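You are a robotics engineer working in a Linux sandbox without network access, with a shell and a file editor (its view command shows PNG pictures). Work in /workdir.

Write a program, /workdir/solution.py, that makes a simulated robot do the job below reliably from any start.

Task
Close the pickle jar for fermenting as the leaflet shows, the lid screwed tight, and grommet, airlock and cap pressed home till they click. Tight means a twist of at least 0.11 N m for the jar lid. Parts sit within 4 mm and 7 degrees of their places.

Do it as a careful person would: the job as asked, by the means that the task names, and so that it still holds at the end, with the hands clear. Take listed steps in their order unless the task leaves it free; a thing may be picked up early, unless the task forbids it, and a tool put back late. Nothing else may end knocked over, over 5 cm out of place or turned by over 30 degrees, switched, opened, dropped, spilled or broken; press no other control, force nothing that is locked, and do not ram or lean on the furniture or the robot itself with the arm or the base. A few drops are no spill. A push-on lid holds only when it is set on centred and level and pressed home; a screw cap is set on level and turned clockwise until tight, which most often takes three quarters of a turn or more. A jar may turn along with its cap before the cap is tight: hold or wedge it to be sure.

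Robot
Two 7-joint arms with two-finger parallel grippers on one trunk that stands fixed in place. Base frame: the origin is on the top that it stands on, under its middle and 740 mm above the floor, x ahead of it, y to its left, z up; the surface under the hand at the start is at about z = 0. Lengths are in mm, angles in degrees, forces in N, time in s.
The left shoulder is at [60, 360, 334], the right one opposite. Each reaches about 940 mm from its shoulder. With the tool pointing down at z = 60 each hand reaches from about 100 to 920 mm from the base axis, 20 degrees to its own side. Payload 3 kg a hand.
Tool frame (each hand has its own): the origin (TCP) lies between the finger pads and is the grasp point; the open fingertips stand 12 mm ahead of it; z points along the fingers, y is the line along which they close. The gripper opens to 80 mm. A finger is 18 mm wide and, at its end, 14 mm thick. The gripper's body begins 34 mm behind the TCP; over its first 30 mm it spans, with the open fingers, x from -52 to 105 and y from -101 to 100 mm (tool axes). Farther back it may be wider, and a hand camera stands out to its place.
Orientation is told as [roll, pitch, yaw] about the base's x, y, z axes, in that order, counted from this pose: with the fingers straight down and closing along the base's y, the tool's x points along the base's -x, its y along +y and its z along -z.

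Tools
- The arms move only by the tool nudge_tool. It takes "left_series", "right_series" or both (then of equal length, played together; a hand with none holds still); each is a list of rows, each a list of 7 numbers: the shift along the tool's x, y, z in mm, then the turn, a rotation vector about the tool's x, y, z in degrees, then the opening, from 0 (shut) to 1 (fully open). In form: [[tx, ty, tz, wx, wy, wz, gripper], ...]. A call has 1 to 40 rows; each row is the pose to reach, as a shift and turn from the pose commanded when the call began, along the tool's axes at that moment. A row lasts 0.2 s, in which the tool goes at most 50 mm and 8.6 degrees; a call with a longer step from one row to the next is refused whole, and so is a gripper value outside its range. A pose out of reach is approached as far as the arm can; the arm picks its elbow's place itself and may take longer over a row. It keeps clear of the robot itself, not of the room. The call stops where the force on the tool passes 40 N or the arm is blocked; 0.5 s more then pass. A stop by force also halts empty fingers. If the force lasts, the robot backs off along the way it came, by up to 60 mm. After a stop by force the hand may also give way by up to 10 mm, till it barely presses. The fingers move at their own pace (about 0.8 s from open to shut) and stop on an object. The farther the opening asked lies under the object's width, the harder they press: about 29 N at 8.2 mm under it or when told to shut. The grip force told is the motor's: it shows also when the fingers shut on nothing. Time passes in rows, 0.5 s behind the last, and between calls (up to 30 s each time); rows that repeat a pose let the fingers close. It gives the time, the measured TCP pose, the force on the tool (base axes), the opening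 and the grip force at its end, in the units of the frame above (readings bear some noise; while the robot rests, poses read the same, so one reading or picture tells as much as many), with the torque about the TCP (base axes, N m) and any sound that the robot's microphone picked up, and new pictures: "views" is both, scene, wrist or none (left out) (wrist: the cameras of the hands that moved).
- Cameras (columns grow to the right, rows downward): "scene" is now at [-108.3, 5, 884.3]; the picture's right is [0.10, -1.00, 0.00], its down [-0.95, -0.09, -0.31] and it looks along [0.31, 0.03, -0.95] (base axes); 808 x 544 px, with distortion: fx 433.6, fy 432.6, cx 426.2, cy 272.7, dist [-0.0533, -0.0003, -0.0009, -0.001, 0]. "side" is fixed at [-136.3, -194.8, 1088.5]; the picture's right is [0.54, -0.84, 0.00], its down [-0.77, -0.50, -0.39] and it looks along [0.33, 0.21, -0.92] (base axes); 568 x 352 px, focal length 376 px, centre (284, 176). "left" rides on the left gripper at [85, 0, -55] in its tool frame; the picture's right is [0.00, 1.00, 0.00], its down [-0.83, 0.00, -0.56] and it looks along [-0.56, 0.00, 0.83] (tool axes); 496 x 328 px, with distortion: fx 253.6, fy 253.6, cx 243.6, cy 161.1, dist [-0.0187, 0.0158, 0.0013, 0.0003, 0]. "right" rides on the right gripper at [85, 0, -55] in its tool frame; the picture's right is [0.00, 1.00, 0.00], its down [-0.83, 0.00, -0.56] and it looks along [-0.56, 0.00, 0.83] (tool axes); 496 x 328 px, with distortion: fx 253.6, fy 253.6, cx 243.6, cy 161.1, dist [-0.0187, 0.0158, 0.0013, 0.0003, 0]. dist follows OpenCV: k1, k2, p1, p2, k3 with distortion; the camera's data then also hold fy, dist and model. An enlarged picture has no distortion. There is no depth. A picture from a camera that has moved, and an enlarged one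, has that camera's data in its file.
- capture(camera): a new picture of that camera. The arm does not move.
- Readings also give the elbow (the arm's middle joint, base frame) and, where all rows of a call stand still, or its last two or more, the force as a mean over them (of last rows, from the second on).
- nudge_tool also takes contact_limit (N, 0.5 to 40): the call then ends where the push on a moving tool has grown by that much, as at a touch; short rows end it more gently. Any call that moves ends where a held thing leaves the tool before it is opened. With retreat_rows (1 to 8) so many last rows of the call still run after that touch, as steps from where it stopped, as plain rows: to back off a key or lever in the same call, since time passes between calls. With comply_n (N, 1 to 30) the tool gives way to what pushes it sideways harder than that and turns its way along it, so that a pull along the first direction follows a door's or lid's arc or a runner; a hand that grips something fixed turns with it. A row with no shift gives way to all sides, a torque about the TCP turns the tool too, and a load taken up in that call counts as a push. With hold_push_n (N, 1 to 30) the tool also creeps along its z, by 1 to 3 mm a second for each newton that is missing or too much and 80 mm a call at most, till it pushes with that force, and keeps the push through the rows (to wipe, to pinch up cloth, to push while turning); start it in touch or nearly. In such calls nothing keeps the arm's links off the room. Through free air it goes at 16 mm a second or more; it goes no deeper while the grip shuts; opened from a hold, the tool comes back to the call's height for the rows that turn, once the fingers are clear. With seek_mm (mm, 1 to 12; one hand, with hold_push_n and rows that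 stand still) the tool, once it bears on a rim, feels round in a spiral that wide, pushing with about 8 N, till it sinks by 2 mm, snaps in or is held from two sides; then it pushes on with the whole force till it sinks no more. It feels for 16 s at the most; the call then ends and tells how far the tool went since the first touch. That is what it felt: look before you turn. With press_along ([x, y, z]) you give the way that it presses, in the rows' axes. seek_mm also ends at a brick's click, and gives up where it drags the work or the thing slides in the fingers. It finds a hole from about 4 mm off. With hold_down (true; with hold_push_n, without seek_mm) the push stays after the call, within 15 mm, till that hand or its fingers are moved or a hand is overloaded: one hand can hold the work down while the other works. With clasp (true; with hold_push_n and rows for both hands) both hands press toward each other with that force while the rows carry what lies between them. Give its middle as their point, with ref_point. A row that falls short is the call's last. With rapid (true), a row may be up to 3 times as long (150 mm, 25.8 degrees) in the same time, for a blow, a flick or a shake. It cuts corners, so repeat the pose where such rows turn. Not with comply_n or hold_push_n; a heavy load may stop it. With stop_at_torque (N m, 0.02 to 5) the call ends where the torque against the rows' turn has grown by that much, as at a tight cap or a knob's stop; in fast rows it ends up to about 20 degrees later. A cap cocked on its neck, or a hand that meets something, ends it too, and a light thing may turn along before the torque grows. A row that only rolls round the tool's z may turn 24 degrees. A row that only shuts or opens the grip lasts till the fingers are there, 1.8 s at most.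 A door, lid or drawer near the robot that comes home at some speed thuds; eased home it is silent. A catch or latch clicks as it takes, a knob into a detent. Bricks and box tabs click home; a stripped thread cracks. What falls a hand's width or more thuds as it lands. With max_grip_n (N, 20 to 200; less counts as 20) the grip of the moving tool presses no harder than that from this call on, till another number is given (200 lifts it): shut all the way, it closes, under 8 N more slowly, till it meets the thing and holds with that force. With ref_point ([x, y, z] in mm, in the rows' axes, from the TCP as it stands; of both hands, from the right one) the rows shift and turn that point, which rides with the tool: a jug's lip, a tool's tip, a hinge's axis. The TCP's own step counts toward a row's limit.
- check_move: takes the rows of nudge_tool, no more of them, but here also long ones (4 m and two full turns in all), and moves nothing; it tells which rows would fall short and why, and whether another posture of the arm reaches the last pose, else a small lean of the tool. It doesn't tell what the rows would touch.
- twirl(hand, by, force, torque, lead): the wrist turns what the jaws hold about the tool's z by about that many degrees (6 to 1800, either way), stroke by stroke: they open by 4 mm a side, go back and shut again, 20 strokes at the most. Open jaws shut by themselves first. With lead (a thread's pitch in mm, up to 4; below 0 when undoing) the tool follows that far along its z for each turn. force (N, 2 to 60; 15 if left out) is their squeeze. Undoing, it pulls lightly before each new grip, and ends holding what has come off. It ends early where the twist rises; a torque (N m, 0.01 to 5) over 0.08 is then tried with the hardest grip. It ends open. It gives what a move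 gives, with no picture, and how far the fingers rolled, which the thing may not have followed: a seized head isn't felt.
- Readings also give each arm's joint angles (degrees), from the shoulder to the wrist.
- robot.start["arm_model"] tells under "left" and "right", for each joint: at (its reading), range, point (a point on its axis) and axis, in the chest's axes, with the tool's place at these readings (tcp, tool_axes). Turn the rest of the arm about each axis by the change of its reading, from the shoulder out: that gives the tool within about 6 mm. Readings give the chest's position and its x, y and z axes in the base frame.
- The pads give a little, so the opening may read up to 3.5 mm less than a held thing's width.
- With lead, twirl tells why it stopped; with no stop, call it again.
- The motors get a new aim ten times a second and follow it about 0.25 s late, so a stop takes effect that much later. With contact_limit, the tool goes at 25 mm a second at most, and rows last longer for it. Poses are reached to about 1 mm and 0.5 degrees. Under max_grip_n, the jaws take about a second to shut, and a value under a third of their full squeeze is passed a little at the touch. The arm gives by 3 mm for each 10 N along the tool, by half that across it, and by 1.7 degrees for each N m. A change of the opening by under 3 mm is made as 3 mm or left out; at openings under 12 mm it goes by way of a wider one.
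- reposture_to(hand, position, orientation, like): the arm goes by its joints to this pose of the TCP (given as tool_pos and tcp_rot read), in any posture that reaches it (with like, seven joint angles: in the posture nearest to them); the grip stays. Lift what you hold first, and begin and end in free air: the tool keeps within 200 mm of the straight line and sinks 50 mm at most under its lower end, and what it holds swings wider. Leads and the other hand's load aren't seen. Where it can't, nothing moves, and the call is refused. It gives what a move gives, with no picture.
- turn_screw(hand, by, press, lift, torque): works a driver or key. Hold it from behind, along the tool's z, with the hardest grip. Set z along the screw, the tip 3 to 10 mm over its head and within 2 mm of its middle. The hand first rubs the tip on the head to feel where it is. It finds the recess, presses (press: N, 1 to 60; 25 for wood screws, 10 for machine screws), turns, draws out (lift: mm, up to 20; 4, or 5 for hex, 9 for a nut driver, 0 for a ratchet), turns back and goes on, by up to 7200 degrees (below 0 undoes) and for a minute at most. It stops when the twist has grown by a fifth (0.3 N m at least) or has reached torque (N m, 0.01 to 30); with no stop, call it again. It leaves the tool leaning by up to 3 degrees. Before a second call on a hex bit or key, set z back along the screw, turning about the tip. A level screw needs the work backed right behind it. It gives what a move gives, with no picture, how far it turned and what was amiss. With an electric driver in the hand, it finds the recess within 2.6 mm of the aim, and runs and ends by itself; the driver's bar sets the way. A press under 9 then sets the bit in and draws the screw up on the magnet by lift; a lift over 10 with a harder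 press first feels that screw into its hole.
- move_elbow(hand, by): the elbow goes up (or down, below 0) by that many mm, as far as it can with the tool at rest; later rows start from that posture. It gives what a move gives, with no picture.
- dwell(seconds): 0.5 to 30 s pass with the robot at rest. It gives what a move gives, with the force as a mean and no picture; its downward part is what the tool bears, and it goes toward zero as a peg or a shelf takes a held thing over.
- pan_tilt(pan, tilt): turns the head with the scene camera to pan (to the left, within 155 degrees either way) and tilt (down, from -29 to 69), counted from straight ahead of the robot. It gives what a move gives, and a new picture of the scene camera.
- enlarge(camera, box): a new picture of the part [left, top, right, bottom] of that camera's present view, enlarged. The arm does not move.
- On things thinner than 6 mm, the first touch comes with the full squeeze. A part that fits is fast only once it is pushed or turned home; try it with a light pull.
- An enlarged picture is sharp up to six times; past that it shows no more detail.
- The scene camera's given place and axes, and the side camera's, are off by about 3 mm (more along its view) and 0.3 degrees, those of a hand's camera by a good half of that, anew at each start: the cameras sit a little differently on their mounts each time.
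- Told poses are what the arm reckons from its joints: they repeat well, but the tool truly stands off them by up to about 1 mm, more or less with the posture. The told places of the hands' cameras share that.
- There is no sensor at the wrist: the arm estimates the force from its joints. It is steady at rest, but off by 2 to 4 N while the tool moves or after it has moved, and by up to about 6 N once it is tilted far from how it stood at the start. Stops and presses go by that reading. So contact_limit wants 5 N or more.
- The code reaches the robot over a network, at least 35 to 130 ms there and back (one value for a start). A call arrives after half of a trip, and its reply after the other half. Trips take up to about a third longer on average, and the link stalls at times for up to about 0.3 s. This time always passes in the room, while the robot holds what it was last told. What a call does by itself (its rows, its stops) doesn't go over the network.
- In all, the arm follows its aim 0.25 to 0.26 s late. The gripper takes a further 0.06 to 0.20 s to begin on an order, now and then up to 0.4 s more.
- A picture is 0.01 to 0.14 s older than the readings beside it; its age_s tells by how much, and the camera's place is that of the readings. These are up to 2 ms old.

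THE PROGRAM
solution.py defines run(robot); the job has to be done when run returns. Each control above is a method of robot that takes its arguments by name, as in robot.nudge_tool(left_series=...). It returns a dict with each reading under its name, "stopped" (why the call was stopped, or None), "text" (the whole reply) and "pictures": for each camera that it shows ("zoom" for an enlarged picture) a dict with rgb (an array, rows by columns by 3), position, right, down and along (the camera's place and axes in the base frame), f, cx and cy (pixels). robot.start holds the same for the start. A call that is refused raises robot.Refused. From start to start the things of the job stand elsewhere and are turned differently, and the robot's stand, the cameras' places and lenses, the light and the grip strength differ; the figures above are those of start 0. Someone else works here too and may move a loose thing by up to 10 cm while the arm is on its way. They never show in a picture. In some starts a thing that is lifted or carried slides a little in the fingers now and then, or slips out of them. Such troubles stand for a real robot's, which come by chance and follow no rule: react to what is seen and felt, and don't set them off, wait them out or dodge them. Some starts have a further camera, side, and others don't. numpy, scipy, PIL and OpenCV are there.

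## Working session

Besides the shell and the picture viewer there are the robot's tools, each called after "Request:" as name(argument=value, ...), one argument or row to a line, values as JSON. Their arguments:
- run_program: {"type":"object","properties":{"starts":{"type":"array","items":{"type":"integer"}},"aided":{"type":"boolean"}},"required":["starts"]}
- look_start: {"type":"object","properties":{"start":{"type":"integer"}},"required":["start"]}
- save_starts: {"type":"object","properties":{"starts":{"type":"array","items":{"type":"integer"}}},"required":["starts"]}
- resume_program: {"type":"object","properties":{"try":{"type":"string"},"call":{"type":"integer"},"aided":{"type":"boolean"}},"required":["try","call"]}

Start 0 reads:
time: 0.0
left_tool_pos: [481.4, 57.6, 393.5]
left_tcp_rot: [0.0, 0.0, -0.1]
left_force: [0.0, 0.0, 0.0]
left_moment: [0.0, 0.0, 0.0]
left_width: 80.0
left_grip_force: 0.2
left_joint angles: [30.0, -7.3, 5.4, 117.7, 0.7, 69.5, 35.0]
left_elbow: [92.1, 332.1, 657.9]
right_tool_pos: [444.6, -353.7, 322.5]
right_tcp_rot: [-0.1, 0.0, 0.1]
right_force: [0.0, 0.0, 0.0]
right_moment: [0.0, 0.0, 0.0]
right_width: 80.0
right_grip_force: 0.1
right_joint angles: [-0.2, -28.2, 1.1, 148.4, 0.5, 59.8, 0.5]
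right_elbow: [-16.8, -358.0, 651.1]
chest position: [0.0, -0.0, 333.8]
chest axes: [[1.0, 0.0, 0.0], [0.0, 1.0, 0.0], [0.0, 0.0, 1.0]]
head pan, tilt: [5.5, 71.8]
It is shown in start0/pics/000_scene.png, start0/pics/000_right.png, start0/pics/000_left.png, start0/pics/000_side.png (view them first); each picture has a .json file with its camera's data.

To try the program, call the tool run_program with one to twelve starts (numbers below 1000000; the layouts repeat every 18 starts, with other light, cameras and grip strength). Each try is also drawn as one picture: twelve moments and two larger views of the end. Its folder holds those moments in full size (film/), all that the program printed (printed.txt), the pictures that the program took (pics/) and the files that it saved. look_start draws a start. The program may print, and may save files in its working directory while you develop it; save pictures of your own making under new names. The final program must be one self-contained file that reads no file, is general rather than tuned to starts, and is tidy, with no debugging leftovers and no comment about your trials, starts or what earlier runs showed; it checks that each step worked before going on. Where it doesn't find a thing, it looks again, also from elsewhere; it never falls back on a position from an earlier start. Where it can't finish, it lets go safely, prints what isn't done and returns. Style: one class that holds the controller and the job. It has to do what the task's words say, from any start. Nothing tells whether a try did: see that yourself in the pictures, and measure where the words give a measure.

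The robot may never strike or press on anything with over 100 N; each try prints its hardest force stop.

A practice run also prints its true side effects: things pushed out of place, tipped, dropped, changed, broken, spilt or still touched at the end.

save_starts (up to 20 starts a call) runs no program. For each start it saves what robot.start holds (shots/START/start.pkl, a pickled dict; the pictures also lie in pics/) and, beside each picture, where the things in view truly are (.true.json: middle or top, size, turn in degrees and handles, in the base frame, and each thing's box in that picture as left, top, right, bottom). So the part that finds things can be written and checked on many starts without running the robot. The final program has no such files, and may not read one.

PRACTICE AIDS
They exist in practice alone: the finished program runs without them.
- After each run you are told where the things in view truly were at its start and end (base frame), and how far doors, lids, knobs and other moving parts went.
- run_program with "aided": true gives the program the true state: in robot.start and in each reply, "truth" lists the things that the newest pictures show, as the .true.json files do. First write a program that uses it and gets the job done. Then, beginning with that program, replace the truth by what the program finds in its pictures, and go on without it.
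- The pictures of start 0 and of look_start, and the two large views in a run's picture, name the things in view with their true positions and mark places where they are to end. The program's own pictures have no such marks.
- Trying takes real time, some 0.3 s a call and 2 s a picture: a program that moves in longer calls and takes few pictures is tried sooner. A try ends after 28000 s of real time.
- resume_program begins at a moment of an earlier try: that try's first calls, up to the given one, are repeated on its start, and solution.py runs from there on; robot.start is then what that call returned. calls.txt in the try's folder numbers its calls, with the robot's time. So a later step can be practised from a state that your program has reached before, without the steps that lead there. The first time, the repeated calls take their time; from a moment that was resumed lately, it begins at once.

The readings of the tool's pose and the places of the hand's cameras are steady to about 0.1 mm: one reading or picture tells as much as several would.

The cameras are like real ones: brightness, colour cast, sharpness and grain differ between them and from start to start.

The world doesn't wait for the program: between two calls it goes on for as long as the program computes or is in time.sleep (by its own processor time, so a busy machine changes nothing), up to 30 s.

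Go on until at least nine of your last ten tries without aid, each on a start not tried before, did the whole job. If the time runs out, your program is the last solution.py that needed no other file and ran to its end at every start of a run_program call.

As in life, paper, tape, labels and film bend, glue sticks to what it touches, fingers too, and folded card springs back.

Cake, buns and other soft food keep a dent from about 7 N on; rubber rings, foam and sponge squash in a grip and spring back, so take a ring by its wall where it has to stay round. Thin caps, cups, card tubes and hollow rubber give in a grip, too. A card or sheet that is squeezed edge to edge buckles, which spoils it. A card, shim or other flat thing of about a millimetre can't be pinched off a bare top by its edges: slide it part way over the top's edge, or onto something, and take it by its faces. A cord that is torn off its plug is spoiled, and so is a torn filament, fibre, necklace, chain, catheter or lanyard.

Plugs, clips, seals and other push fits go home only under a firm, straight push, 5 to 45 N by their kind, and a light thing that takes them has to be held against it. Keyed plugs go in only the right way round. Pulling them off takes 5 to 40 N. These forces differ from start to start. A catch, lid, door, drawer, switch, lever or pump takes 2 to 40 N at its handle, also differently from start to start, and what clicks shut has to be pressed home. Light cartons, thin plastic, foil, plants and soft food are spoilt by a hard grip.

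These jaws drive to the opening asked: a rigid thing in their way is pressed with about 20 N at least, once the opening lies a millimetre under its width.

```bash
cd /workdir; ls -laR . | head -60; cat start0/pics/*.json; python3 -c "import cv2, scipy, numpy, sys; print(cv2.__version__, scipy.__version__, numpy.__version__, sys.version)"; nproc; free -g
```

```text
.:
total 16
drwxr-xr-x  4 agent agent 4096 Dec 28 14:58 .
drwxr-xr-x 22 root  root  4096 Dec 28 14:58 ..
drwxr-xr-x  2 agent agent 4096 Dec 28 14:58 pics
drwxr-xr-x  3 agent agent 4096 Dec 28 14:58 start0

./pics:
total 8
drwxr-xr-x 2 agent agent 4096 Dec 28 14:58 .
drwxr-xr-x 4 agent agent 4096 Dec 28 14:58 ..

./start0:
total 12
drwxr-xr-x 3 agent agent 4096 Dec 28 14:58 .
drwxr-xr-x 4 agent agent 4096 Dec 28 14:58 ..
drwxr-xr-x 2 agent agent 4096 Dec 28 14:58 pics

./start0/pics:
total 1360
drwxr-xr-x 2 agent agent   4096 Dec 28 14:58 .
drwxr-xr-x 3 agent agent   4096 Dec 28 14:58 ..
-rw-r--r-- 1 agent agent    270 Jan  1  1970 000_left.json
-rw-r--r-- 1 agent agent 193613 Jan  1  1970 000_left.png
-rw-r--r-- 1 agent agent    272 Jan  1  1970 000_right.json
-rw-r--r-- 1 agent agent 213727 Jan  1  1970 000_right.png
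-rw-r--r-- 1 agent agent    272 Jan  1  1970 000_scene.json
-rw-r--r-- 1 agent agent 573938 Jan  1  1970 000_scene.png
-rw-r--r-- 1 agent agent    196 Jan  1  1970 000_side.json
-rw-r--r-- 1 agent agent 375573 Jan  1  1970 000_side.png
{"position": [395.9, 58.6, 448.1], "right": [0.0025, 1.0, 0.0015], "down": [0.8269, -0.0029, 0.5623], "along": [0.5623, -0.0002, -0.8269], "f": 253.6, "cx": 243.6, "cy": 161.1, "fy": 253.6, "dist": [-0.0187, 0.0158, 0.0013, 0.0003, 0], "model": "radial", "age_s": 0.051}{"position": [359.1, -354.4, 378.1], "right": [-0.0003, 1.0, -0.0015], "down": [0.8273, 0.001, 0.5617], "along": [0.5617, -0.0011, -0.8273], "f": 253.6, "cx": 243.6, "cy": 161.1, "fy": 253.6, "dist": [-0.0187, 0.0158, 0.0013, 0.0003, 0], "model": "radial", "age_s": 0.036}{"position": [-108.3, 5.0, 884.3], "right": [0.0957, -0.9954, 0.0], "down": [-0.9454, -0.0909, -0.3129], "along": [0.3114, 0.03, -0.9498], "f": 433.6, "cx": 426.2, "cy": 272.7, "fy": 432.6, "dist": [-0.0533, -0.0003, -0.0009, -0.001, 0], "model": "radial", "age_s": 0.034}{"position": [-136.3, -194.8, 1088.5], "right": [0.541, -0.841, 0.0], "down": [-0.7749, -0.4985, -0.3885], "along": [0.3267, 0.2102, -0.9214], "f": 376.4, "cx": 284.0, "cy": 176.0, "age_s": 0.093}4.12.0 1.16.1 2.3.5 3.13.15 (main, Aug  5 2026, 12:25:43) [GCC 15.3.0]
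2
               total        used        free      shared  buff/cache   available
Mem:               3           0           3           0           0           3
Swap:              0           0           0
```

View /workdir/start0/pics/000_scene.png

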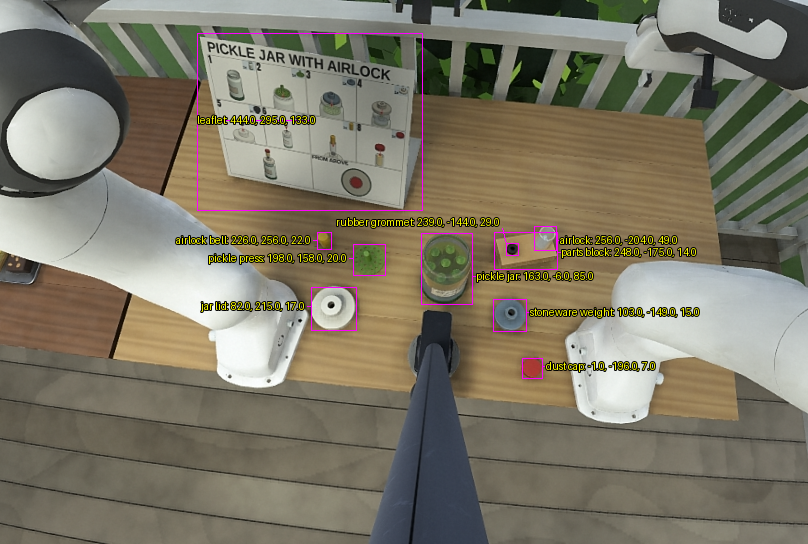

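View /workdir/start0/pics/000_right.png

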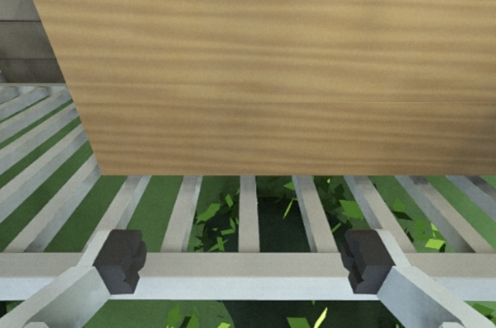

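View /workdir/start0/pics/000_left.png

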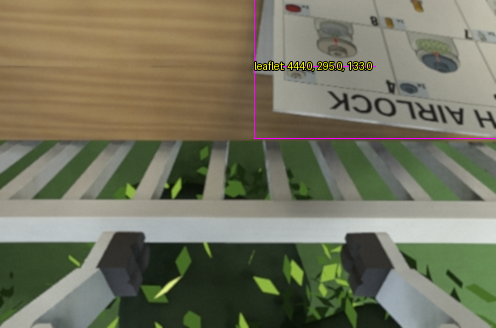

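View /workdir/start0/pics/000_side.png

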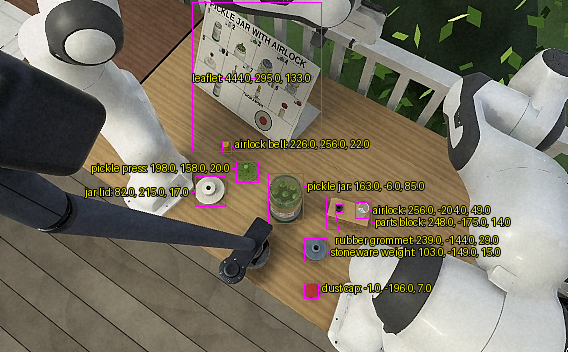

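Request:
save_starts(
  starts=[0,1,2,3,4,5,6,7,8,9,10,11,12,13,14,15,16,17],
)

```text
shots/0: start.pkl, pics/000_scene.true.json, pics/000_right.true.json, pics/000_left.true.json, pics/000_side.true.json
shots/1: start.pkl, pics/000_scene.true.json, pics/000_right.true.json, pics/000_left.true.json, pics/000_side.true.json
shots/2: start.pkl, pics/000_scene.true.json, pics/000_right.true.json, pics/000_left.true.json, pics/000_side.true.json
shots/3: start.pkl, pics/000_scene.true.json, pics/000_right.true.json, pics/000_left.true.json, pics/000_side.true.json
shots/4: start.pkl, pics/000_scene.true.json, pics/000_right.true.json, pics/000_left.true.json, pics/000_side.true.json
shots/5: start.pkl, pics/000_scene.true.json, pics/000_right.true.json, pics/000_left.true.json, pics/000_side.true.json
shots/6: start.pkl, pics/000_scene.true.json, pics/000_right.true.json, pics/000_left.true.json, pics/000_side.true.json
shots/7: start.pkl, pics/000_scene.true.json, pics/000_right.true.json, pics/000_left.true.json, pics/000_side.true.json
shots/8: start.pkl, pics/000_scene.true.json, pics/000_right.true.json, pics/000_left.true.json, pics/000_side.true.json
shots/9: start.pkl, pics/000_scene.true.json, pics/000_right.true.json, pics/000_left.true.json, pics/000_side.true.json
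shots/10: start.pkl, pics/000_scene.true.json, pics/000_right.true.json, pics/000_left.true.json, pics/000_side.true.json
shots/11: start.pkl, pics/000_scene.true.json, pics/000_right.true.json, pics/000_left.true.json, pics/000_side.true.json
shots/12: start.pkl, pics/000_scene.true.json, pics/000_right.true.json, pics/000_left.true.json, pics/000_side.true.json
shots/13: start.pkl, pics/000_scene.true.json, pics/000_right.true.json, pics/000_left.true.json, pics/000_side.true.json
shots/14: start.pkl, pics/000_scene.true.json, pics/000_right.true.json, pics/000_left.true.json, pics/000_side.true.json
shots/15: start.pkl, pics/000_scene.true.json, pics/000_right.true.json, pics/000_left.true.json, pics/000_side.true.json
shots/16: start.pkl, pics/000_scene.true.json, pics/000_right.true.json, pics/000_left.true.json, pics/000_side.true.json
shots/17: start.pkl, pics/000_scene.true.json, pics/000_right.true.json, pics/000_left.true.json, pics/000_side.true.json
```

```bash
cd /workdir; cat > solution.py <<'E'
import numpy as np, pickle
from PIL import Image
def run(robot):
    s=robot.start
    print({k:(v if k not in('pictures',) else list(v)) for k,v in s.items()})
    for i,b in enumerate([[190,25,430,215],[195,45,315,135],[300,55,420,145],[205,95,325,185],[300,110,420,210],[300,215,400,340],[410,220,570,340],[490,215,570,275],[480,290,560,390]]):
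        r=robot.enlarge(camera='scene',box=b)
        p=r['pictures']['zoom']
        print(p['rgb'].shape,{k:v for k,v in p.items() if k!='rgb'})
    print(r['text'])
E
```

```text
(no output)
```

Request:
run_program(
  starts=[0],
  aided=true,
)

```text
start 0: the program ran to its end; ended at 1 s after 9 calls; force stops 0; side effects: none; picture: runs/002_start0/film.png
truly, at the start (base frame, mm): pickle jar middle [163.0, -6.0, 85.0], turned -72.0 degrees; pickle press middle [198.0, 158.0, 20.0], turned -67.0 degrees; stoneware weight middle [103.0, -149.0, 15.0], turned -62.0 degrees; airlock bell middle [226.0, 256.0, 22.0], turned -84.0 degrees; jar lid middle [82.0, 215.0, 17.0], turned -102.0 degrees; rubber grommet middle [239.0, -144.0, 29.0], turned -74.0 degrees; airlock middle [256.0, -204.0, 49.0], turned -74.0 degrees; dust cap middle [-1.0, -196.0, 7.0], turned -63.0 degrees; leaflet middle [444.0, 295.0, 133.0], turned -97.0 degrees; parts block middle [248.0, -175.0, 14.0], turned -74.0 degrees
truly, at the end (base frame, mm): pickle jar middle [163.0, -6.0, 85.0], turned -72.0 degrees; pickle press middle [198.0, 158.0, 20.0], turned -67.0 degrees; stoneware weight middle [103.0, -149.0, 15.0], turned -62.0 degrees; airlock bell middle [226.0, 256.0, 22.0], turned -84.0 degrees; jar lid middle [82.0, 215.0, 17.0], turned -102.0 degrees; rubber grommet middle [239.0, -144.0, 29.0], turned -74.0 degrees; airlock middle [256.0, -204.0, 49.0], turned -74.0 degrees; dust cap middle [-1.0, -196.0, 7.0], turned -63.0 degrees; leaflet middle [444.0, 295.0, 133.0], turned -97.0 degrees; parts block middle [248.0, -175.0, 14.0], turned -74.0 degrees
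05, -0.0021, -1.0]], 'slides': [False, False, False, False, False, False, False], 'tcp': [444.4, -353.7, -11.5], 'tool_axes': [[-1.0, -0.0011, 0.0005], [-0.0011, 1.0, -0.0021], [-0.0005, -0.0021, -1.0]]}}}
(545, 808, 3) {'position': array([-108.3,    5. ,  884.3]), 'right': array([ 0.0957, -0.9954,  0.    ]), 'down': array([-0.9454, -0.0909, -0.3129]), 'along': array([ 0.3114,  0.03  , -0.9498]), 'f': 1189.5, 'cx': 733.2, 'cy': 703.8, 'age_s': 0.037}
(545, 808, 3) {'position': array([-108.3,    5. ,  884.3]), 'right': array([ 0.0957, -0.9954,  0.    ]), 'down': array([-0.9454, -0.0909, -0.3129]), 'along': array([ 0.3114,  0.03  , -0.9498]), 'f': 2464.5, 'cx': 1398.7, 'cy': 1335.3, 'age_s': 0.041}
(545, 808, 3) {'position': array([-108.3,    5. ,  884.3]), 'right': array([ 0.0957, -0.9954,  0.    ]), 'down': array([-0.9454, -0.0909, -0.3129]), 'along': array([ 0.3114,  0.03  , -0.9498]), 'f': 2533.4, 'cx': 796.5, 'cy': 1295.9, 'age_s': 0.034}
(545, 808, 3) {'position': array([-108.3,    5. ,  884.3]), 'right': array([ 0.0957, -0.9954,  0.    ]), 'down': array([-0.9454, -0.0909, -0.3129]), 'along': array([ 0.3114,  0.03  , -0.9498]), 'f': 2523.3, 'cx': 1357.1, 'cy': 1058.6, 'age_s': 0.048}
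(545, 808, 3) {'position': array([-108.3,    5. ,  884.3]), 'right': array([ 0.0957, -0.9954,  0.    ]), 'down': array([-0.9454, -0.0909, -0.3129]), 'along': array([ 0.3114,  0.03  , -0.9498]), 'f': 2320.2, 'cx': 761.5, 'cy': 881.6, 'age_s': 0.041}
(545, 808, 3) {'position': array([-108.3,    5. ,  884.3]), 'right': array([ 0.0957, -0.9954,  0.    ]), 'down': array([-0.9454, -0.0909, -0.3129]), 'along': array([ 0.3114,  0.03  , -0.9498]), 'f': 1877.1, 'cx': 735.1, 'cy': 251.3, 'age_s': 0.045}
(545, 808, 3) {'position': array([-108.3,    5. ,  884.3]), 'right': array([ 0.0957, -0.9954,  0.    ]), 'down': array([-0.9454, -0.0909, -0.3129]), 'along': array([ 0.3114,  0.03  , -0.9498]), 'f': 1950.7, 'cx': 114.2, 'cy': 238.9, 'age_s': 0.048}
(545, 808, 3) {'position': array([-108.3,    5. ,  884.3]), 'right': array([ 0.0957, -0.9954,  0.    ]), 'down': array([-0.9454, -0.0909, -0.3129]), 'along': array([ 0.3114,  0.03  , -0.9498]), 'f': 3901.5, 'cx': -535.7, 'cy': 524.0, 'age_s': 0.032}
(545, 808, 3) {'position': array([-108.3,    5. ,  884.3]), 'right': array([ 0.0957, -0.9954,  0.    ]), 'down': array([-0.9454, -0.0909, -0.3129]), 'along': array([ 0.3114,  0.03  , -0.9498]), 'f': 2328.7, 'cx': -103.9, 'cy': -93.2, 'age_s': 0.035}
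5.37 times; it has an f, cx and cy of its own
```

```bash
cd /workdir; ls -R runs | head -60; cat runs/002_start0/printed.txt | head -c 9000; echo; cat shots/0/pics/000_scene.true.json
```

```text
runs:
002_start0

runs/002_start0:
calls.txt
film
film.png
pics
printed.txt
solution.py

runs/002_start0/film:
00_0s.png
01_0s.png
02_0s.png
03_0s.png
04_0s.png
05_0s.png
06_1s.png
07_1s.png
08_1s.png
09_1s.png
10_1s.png
11_1s.png

runs/002_start0/pics:
000_left.json
000_left.png
000_right.json
000_right.png
000_scene.json
000_scene.png
000_side.json
000_side.png
001_zoom.json
001_zoom.png
002_zoom.json
002_zoom.png
003_zoom.json
003_zoom.png
004_zoom.json
004_zoom.png
005_zoom.json
005_zoom.png
006_zoom.json
006_zoom.png
007_zoom.json
007_zoom.png
008_zoom.json
008_zoom.png
009_zoom.json
009_zoom.png
{'stopped': None, 'text': 'time: 0.0\nleft_tool_pos: [481.4, 57.6, 393.5]\nleft_tcp_rot: [0.0, 0.0, -0.1]\nleft_force: [0.0, 0.0, 0.0]\nleft_moment: [0.0, 0.0, 0.0]\nleft_width: 80.0\nleft_grip_force: 0.2\nleft_joint angles: [30.0, -7.3, 5.4, 117.7, 0.7, 69.5, 35.0]\nleft_elbow: [92.1, 332.1, 657.9]\nright_tool_pos: [444.6, -353.7, 322.5]\nright_tcp_rot: [-0.1, 0.0, 0.1]\nright_force: [0.0, 0.0, 0.0]\nright_moment: [0.0, 0.0, 0.0]\nright_width: 80.0\nright_grip_force: 0.1\nright_joint angles: [-0.2, -28.2, 1.1, 148.4, 0.5, 59.8, 0.5]\nright_elbow: [-16.8, -358.0, 651.1]\nchest position: [0.0, -0.0, 333.8]\nchest axes: [[1.0, 0.0, 0.0], [0.0, 1.0, 0.0], [0.0, 0.0, 1.0]]\nhead pan, tilt: [5.5, 71.8]', 'time': 0.0, 'left_tool_pos': [481.4, 57.6, 393.5], 'left_tcp_rot': [0.0, 0.0, -0.1], 'left_force': [0.0, 0.0, 0.0], 'left_moment': [0.0, 0.0, 0.0], 'left_width': 80.0, 'left_grip_force': 0.2, 'left_joint angles': [30.0, -7.3, 5.4, 117.7, 0.7, 69.5, 35.0], 'left_elbow': [92.1, 332.1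, 657.9], 'right_tool_pos': [444.6, -353.7, 322.5], 'right_tcp_rot': [-0.1, 0.0, 0.1], 'right_force': [0.0, 0.0, 0.0], 'right_moment': [0.0, 0.0, 0.0], 'right_width': 80.0, 'right_grip_force': 0.1, 'right_joint angles': [-0.2, -28.2, 1.1, 148.4, 0.5, 59.8, 0.5], 'right_elbow': [-16.8, -358.0, 651.1], 'chest position': [0.0, -0.0, 333.8], 'chest axes': [[1.0, 0.0, 0.0], [0.0, 1.0, 0.0], [0.0, 0.0, 1.0]], 'head pan, tilt': [5.5, 71.8], 'truth': [{'name': 'pickle jar', 'centre': [163.0, -6.0, 85.0], 'size': [99.0, 98.0, 170.0], 'yaw': -72.0, 'tilt': 0, 'foot_top_z': [0.0, 170.0]}, {'name': 'pickle press', 'centre': [198.0, 158.0, 20.0], 'size': [70.0, 70.0, 40.0], 'yaw': -67.0, 'tilt': 0, 'foot_top_z': [0.0, 40.0]}, {'name': 'stoneware weight', 'centre': [103.0, -149.0, 15.0], 'size': [66.0, 66.0, 29.0], 'yaw': -62.0, 'tilt': 0, 'foot_top_z': [0.0, 29.0]}, {'name': 'airlock bell', 'centre': [226.0, 256.0, 22.0], 'size': [22.0, 22.0, 43.0], 'yaw': -84.0, 'tilt': 0, 'foot_top_z': [0.0, 43.0]}, {'name': 'jar lid', 'centre': [82.0, 215.0, 17.0], 'size': [91.0, 89.0, 34.0], 'yaw': -102.0, 'tilt': 0, 'foot_top_z': [0.0, 34.0]}, {'name': 'rubber grommet', 'centre': [239.0, -144.0, 29.0], 'size': [23.0, 22.0, 19.0], 'yaw': -74.0, 'tilt': 0, 'foot_top_z': [19.0, 38.0]}, {'name': 'airlock', 'centre': [256.0, -204.0, 49.0], 'size': [32.0, 32.0, 82.0], 'yaw': -74.0, 'tilt': 0, 'foot_top_z': [8.0, 90.0]}, {'name': 'dust cap', 'centre': [-1.0, -196.0, 7.0], 'size': [38.0, 38.0, 13.0], 'yaw': -63.0, 'tilt': 0, 'foot_top_z': [0.0, 13.0]}, {'name': 'leaflet', 'centre': [444.0, 295.0, 133.0], 'size': [420.0, 193.0, 265.0], 'yaw': -97.0, 'tilt': 0, 'foot_top_z': [0.0, 265.0]}, {'name': 'parts block', 'centre': [248.0, -175.0, 14.0], 'size': [120.0, 60.0, 28.0], 'yaw': -74.0, 'tilt': 0, 'foot_top_z':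 [0.0, 28.0]}], 'pictures': ['scene', 'right', 'left', 'side'], 'arm_model': {'left': {'at': [29.99, -7.26, 5.41, 117.73, 0.68, 69.5, 35.02], 'range': [[-164.0, 164.0], [-99.0, 99.0], [-164.0, 164.0], [6.0, 174.0], [-164.0, 164.0], [-33.0, 179.0], [-209.0, 119.0]], 'point': [[60.0, 360.0, 0.0], [60.0, 360.0, 0.0], [25.4, 380.0, 313.5], [92.1, 332.5, 323.9], [409.4, 108.2, 266.7], [409.4, 108.2, 266.7], [481.4, 57.6, 159.7]], 'axis': [[0.0, 0.0, -1.0], [0.4999, 0.8661, 0.0], [0.1095, -0.0632, -0.992], [0.5787, 0.8155, 0.0119], [-0.7663, 0.5387, 0.3502], [0.5753, 0.8179, 0.0008], [-0.0004, -0.0007, 1.0]], 'slides': [False, False, False, False, False, False, False], 'tcp': [481.4, 57.7, 59.7], 'tool_axes': [[-1.0, 0.0017, -0.0004], [0.0017, 1.0, 0.0007], [0.0004, 0.0007, -1.0]]}, 'right': {'at': [-0.19, -28.24, 1.11, 148.45, 0.47, 59.82, 0.49], 'range': [[-164.0, 164.0], [-99.0, 99.0], [-164.0, 164.0], [6.0, 174.0], [-164.0, 164.0], [-33.0, 179.0], [-209.0, 119.0]], 'point': [[60.0, -360.0, 0.0], [60.0, -360.0, 0.0], [-89.5, -359.5, 278.4], [-16.8, -358.1, 317.5], [356.5, -354.1, 195.5], [356.5, -354.1, 195.5], [444.4, -353.5, 88.5]], 'axis': [[0.0, 0.0, 1.0], [0.0033, 1.0, 0.0], [-0.4731, 0.0016, 0.881], [-0.0138, 0.9999, -0.0092], [0.8641, 0.0073, -0.5032], [-0.0097, 1.0, -0.0021], [-0.0005, -0.0021, -1.0]], 'slides': [False, False, False, False, False, False, False], 'tcp': [444.4, -353.7, -11.5], 'tool_axes': [[-1.0, -0.0011, 0.0005], [-0.0011, 1.0, -0.0021], [-0.0005, -0.0021, -1.0]]}}}
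(545, 808, 3) {'position': array([-108.3,    5. ,  884.3]), 'right': array([ 0.0957, -0.9954,  0.    ]), 'down': array([-0.9454, -0.0909, -0.3129]), 'along': array([ 0.3114,  0.03  , -0.9498]), 'f': 1189.5, 'cx': 733.2, 'cy': 703.8, 'age_s': 0.037}
(545, 808, 3) {'position': array([-108.3,    5. ,  884.3]), 'right': array([ 0.0957, -0.9954,  0.    ]), 'down': array([-0.9454, -0.0909, -0.3129]), 'along': array([ 0.3114,  0.03  , -0.9498]), 'f': 2464.5, 'cx': 1398.7, 'cy': 1335.3, 'age_s': 0.041}
(545, 808, 3) {'position': array([-108.3,    5. ,  884.3]), 'right': array([ 0.0957, -0.9954,  0.    ]), 'down': array([-0.9454, -0.0909, -0.3129]), 'along': array([ 0.3114,  0.03  , -0.9498]), 'f': 2533.4, 'cx': 796.5, 'cy': 1295.9, 'age_s': 0.034}
(545, 808, 3) {'position': array([-108.3,    5. ,  884.3]), 'right': array([ 0.0957, -0.9954,  0.    ]), 'down': array([-0.9454, -0.0909, -0.3129]), 'along': array([ 0.3114,  0.03  , -0.9498]), 'f': 2523.3, 'cx': 1357.1, 'cy': 1058.6, 'age_s': 0.048}
(545, 808, 3) {'position': array([-108.3,    5. ,  884.3]), 'right': array([ 0.0957, -0.9954,  0.    ]), 'down': array([-0.9454, -0.0909, -0.3129]), 'along': array([ 0.3114,  0.03  , -0.9498]), 'f': 2320.2, 'cx': 761.5, 'cy': 881.6, 'age_s': 0.041}
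(545, 808, 3) {'position': array([-108.3,    5. ,  884.3]), 'right': array([ 0.0957, -0.9954,  0.    ]), 'down': array([-0.9454, -0.0909, -0.3129]), 'along': array([ 0.3114,  0.03  , -0.9498]), 'f': 1877.1, 'cx': 735.1, 'cy': 251.3, 'age_s': 0.045}
(545, 808, 3) {'position': array([-108.3,    5. ,  884.3]), 'right': array([ 0.0957, -0.9954,  0.    ]), 'down': array([-0.9454, -0.0909, -0.3129]), 'along': array([ 0.3114,  0.03  , -0.9498]), 'f': 1950.7, 'cx': 114.2, 'cy': 238.9, 'age_s': 0.048}
(545, 808, 3) {'position': array([-108.3,    5. ,  884.3]), 'right': array([ 0.0957, -0.9954,  0.    ]), 'down': array([-0.9454, -0.0909, -0.3129]), 'along': array([ 0.3114,  0.03  , -0.9498]), 'f': 3901.5, 'cx': -535.7, 'cy': 524.0, 'age_s': 0.032}
(545, 808, 3) {'position': array([-108.3,    5. ,  884.3]), 'right': array([ 0.0957, -0.9954,  0.    ]), 'down': array([-0.9454, -0.0909, -0.3129]), 'along': array([ 0.3114,  0.03  , -0.9498]), 'f': 2328.7, 'cx': -103.9, 'cy': -93.2, 'age_s': 0.035}
5.37 times; it has an f, cx and cy of its own

{"time_s": 0.0, "things": [{"name": "pickle jar", "centre": [163.0, -6.0, 85.0], "size": [99.0, 98.0, 170.0], "yaw": -72.0, "tilt": 0, "foot_top_z": [0.0, 170.0], "box": [421, 233, 472, 304]}, {"name": "pickle press", "centre": [198.0, 158.0, 20.0], "size": [70.0, 70.0, 40.0], "yaw": -67.0, "tilt": 0, "foot_top_z": [0.0, 40.0], "box": [353, 244, 385, 275]}, {"name": "stoneware weight", "centre": [103.0, -149.0, 15.0], "size": [66.0, 66.0, 29.0], "yaw": -62.0, "tilt": 0, "foot_top_z": [0.0, 29.0], "box": [493, 299, 526, 331]}, {"name": "airlock bell", "centre": [226.0, 256.0, 22.0], "size": [22.0, 22.0, 43.0], "yaw": -84.0, "tilt": 0, "foot_top_z": [0.0, 43.0], "box": [317, 232, 331, 249]}, {"name": "jar lid", "centre": [82.0, 215.0, 17.0], "size":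 [91.0, 89.0, 34.0], "yaw": -102.0, "tilt": 0, "foot_top_z": [0.0, 34.0], "box": [311, 287, 356, 330]}, {"name": "rubber grommet", "centre": [239.0, -144.0, 29.0], "size": [23.0, 22.0, 19.0], "yaw": -74.0, "tilt": 0, "foot_top_z": [19.0, 38.0], "box": [506, 243, 518, 255]}, {"name": "airlock", "centre": [256.0, -204.0, 49.0], "size": [32.0, 32.0, 82.0], "yaw": -74.0, "tilt": 0, "foot_top_z": [8.0, 90.0], "box": [534, 226, 556, 250]}, {"name": "dust cap", "centre": [-1.0, -196.0, 7.0], "size": [38.0, 38.0, 13.0], "yaw": -63.0, "tilt": 0, "foot_top_z": [0.0, 13.0], "box": [522, 358, 542, 378]}, {"name": "leaflet", "centre": [444.0, 295.0, 133.0], "size": [420.0, 193.0, 265.0], "yaw": -97.0, "tilt": 0, "foot_top_z": [0.0, 265.0], "box": [197, 33, 422, 210]}, {"name": "parts block", "centre": [248.0, -175.0, 14.0], "size": [120.0, 60.0, 28.0], "yaw": -74.0, "tilt": 0, "foot_top_z": [0.0, 28.0], "box": [494, 232, 557, 269]}]}
```

View /workdir/runs/002_start0/pics/001_zoom.png

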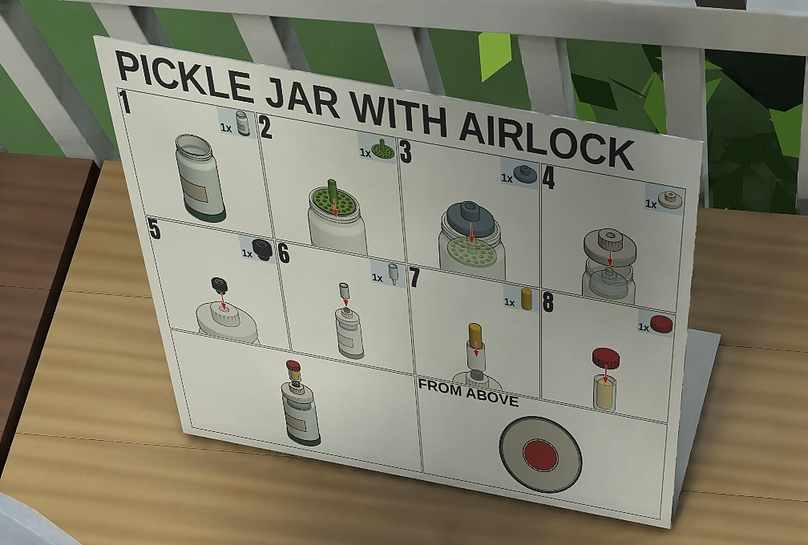

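View /workdir/runs/002_start0/pics/002_zoom.png

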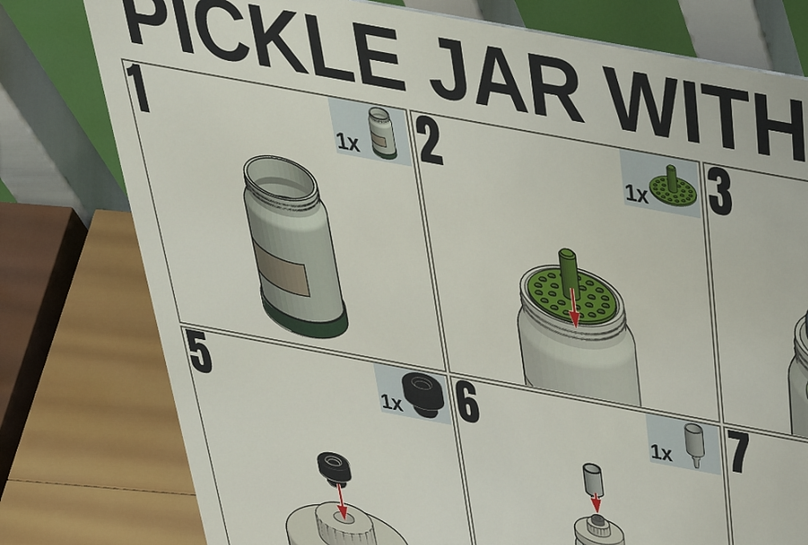

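View /workdir/runs/002_start0/pics/003_zoom.png

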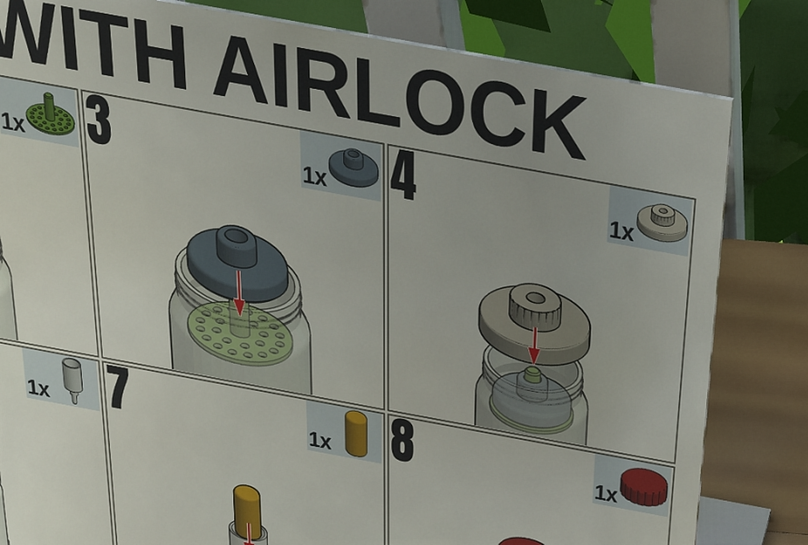

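View /workdir/runs/002_start0/pics/004_zoom.png

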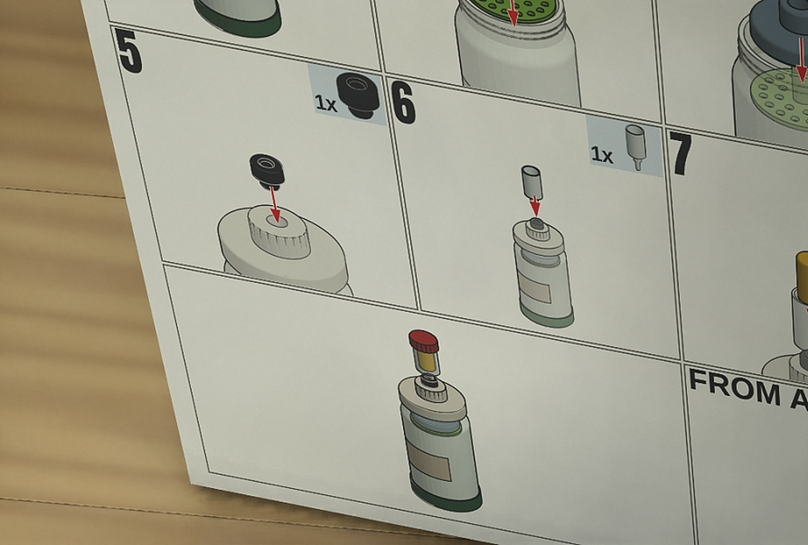

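View /workdir/runs/002_start0/pics/005_zoom.png

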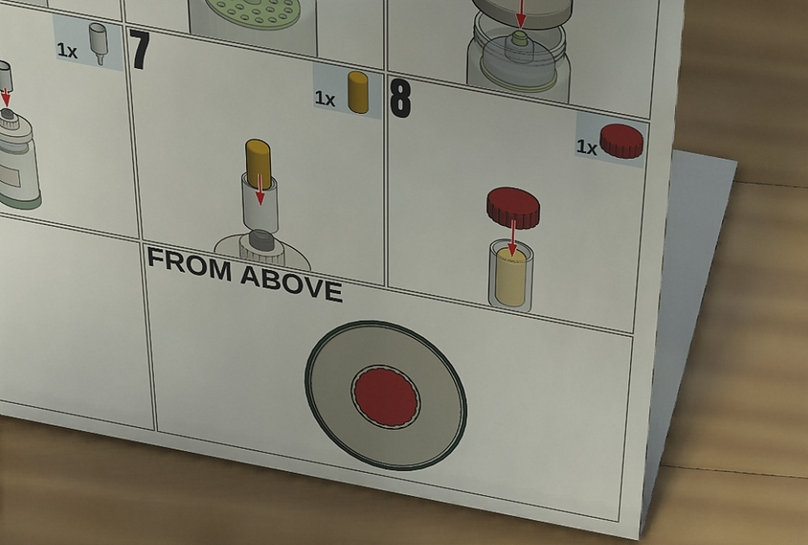

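View /workdir/runs/002_start0/pics/006_zoom.png

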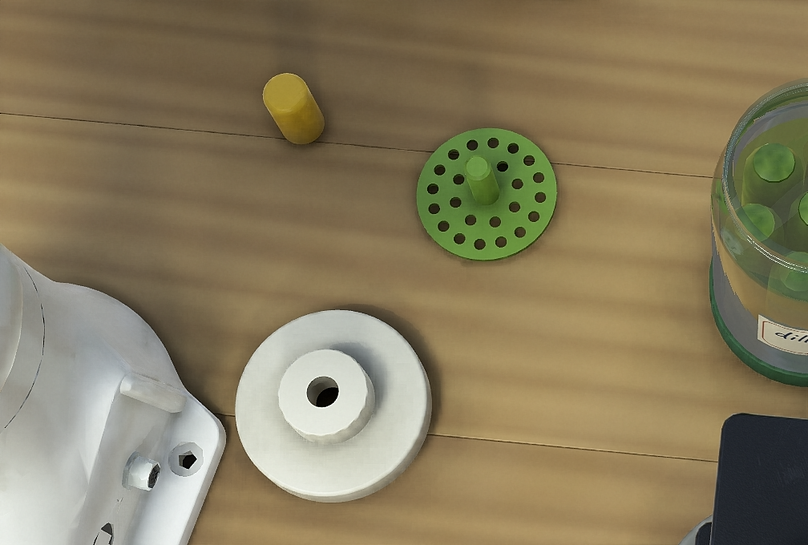

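View /workdir/runs/002_start0/pics/007_zoom.png

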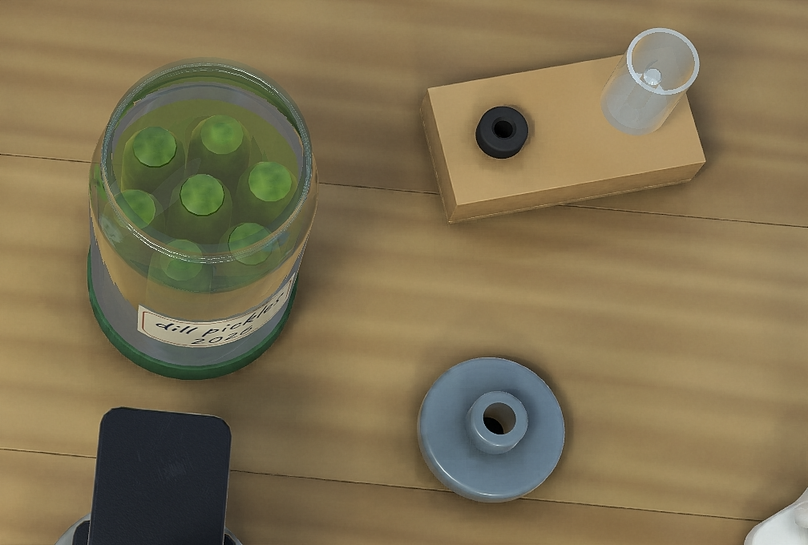

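```bash
cd /workdir; cat > sheet.py <<'E'
import sys, cv2, numpy as np
def sheet(files,out,cols=3,scale=0.75):
    ims=[cv2.imread(f) for f in files]
    h=max(i.shape[0] for i in ims); w=max(i.shape[1] for i in ims)
    rows=(len(ims)+cols-1)//cols
    S=np.zeros((rows*h,cols*w,3),np.uint8)
    for k,(i,f) in enumerate(zip(ims,files)):
        i=i.copy(); cv2.putText(i,'/'.join(f.split('/')[-3:]).replace('/pics',''),(5,15),0,0.55,(0,0,255),2)
        S[k//cols*h:k//cols*h+i.shape[0],k%cols*w:k%cols*w+i.shape[1]]=i
    cv2.imwrite(out,cv2.resize(S,None,fx=scale,fy=scale,interpolation=cv2.INTER_AREA))
if __name__=='__main__':
    sheet(sys.argv[4:],sys.argv[1],int(sys.argv[2]),float(sys.argv[3]))
E
mkdir -p v; python3 sheet.py v/a.png 3 0.8 $(for i in 1 2 3 4 5 6 7 8 9; do echo shots/$i/pics/000_scene.png; done); python3 sheet.py v/b.png 3 0.8 $(for i in 10 11 12 13 14 15 16 17; do echo shots/$i/pics/000_scene.png; done)
python3 - <<'E'
import pickle,json,glob
for i in range(18):
    s=pickle.load(open(f'shots/{i}/start.pkl','rb'))
    T={}
    for f in glob.glob(f'shots/{i}/pics/*.true.json'):
        for t in json.load(open(f))['things']: T[t['name']]=t
    print(i,s['left_tool_pos'],s['right_tool_pos'],s['head pan, tilt'],s['pictures']['scene']['position'],list(s['pictures']), s['chest position'])
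    print('    ',' '.join(f"{n.split()[-1]}={[int(x) for x in t['centre']]}" for n,t in sorted(T.items())))
    if i<4: print('    ',' '.join(f"{n.split()[-1]}={[int(x) for x in t['size']]}" for n,t in sorted(T.items())))
E
```

```text
0 [481.4, 57.6, 393.5] [444.6, -353.7, 322.5] [5.5, 71.8] [-108.3    5.   884.3] ['scene', 'right', 'left', 'side'] [0.0, -0.0, 333.8]
     airlock=[256, -204, 49] bell=[226, 256, 22] cap=[-1, -196, 7] lid=[82, 215, 17] leaflet=[444, 295, 133] block=[248, -175, 14] jar=[163, -6, 85] press=[198, 158, 20] grommet=[239, -144, 29] weight=[103, -149, 15]
     airlock=[32, 32, 82] bell=[22, 22, 43] cap=[38, 38, 13] lid=[91, 89, 34] leaflet=[420, 193, 265] block=[120, 60, 28] jar=[99, 98, 170] press=[70, 70, 40] grommet=[23, 22, 19] weight=[66, 66, 29]
1 [615.8, 216.1, 367.5] [505.8, -248.7, 330.1] [10.9, 71.7] [-108.9    9.8  884.4] ['scene', 'right', 'left', 'side'] [0.1, 0.0, 334.2]
     airlock=[241, -219, 49] bell=[162, 293, 22] cap=[57, -234, 7] lid=[52, 213, 17] leaflet=[421, 316, 133] block=[245, -190, 14] jar=[165, 52, 85] press=[211, 209, 20] grommet=[249, -158, 29] weight=[129, -106, 15]
     airlock=[32, 32, 82] bell=[22, 22, 43] cap=[38, 38, 13] lid=[91, 89, 34] leaflet=[420, 193, 265] block=[120, 60, 28] jar=[99, 98, 170] press=[70, 70, 40] grommet=[23, 22, 19] weight=[66, 66, 29]
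2 [626.4, 191.7, 306.1] [694.4, -360.1, 306.2] [-4.2, 71.5] [-107.8   -3.8  884.6] ['scene', 'right', 'left', 'side'] [0.1, 0.1, 334.1]
     airlock=[371, -149, 49] bell=[166, 321, 22] cap=[-5, -168, 7] lid=[24, 122, 17] leaflet=[432, 312, 133] jar=[173, 55, 85] press=[230, 177, 20] grommet=[342, -94, 29] weight=[138, -184, 15]
     airlock=[32, 32, 82] bell=[22, 22, 43] cap=[38, 38, 13] lid=[91, 89, 34] leaflet=[420, 193, 265] jar=[99, 98, 170] press=[70, 70, 40] grommet=[23, 22, 19] weight=[66, 66, 29]Traceback (most recent call last):
  File "<stdin>", line 7, in <module>
KeyError: 'head pan, tilt'
```

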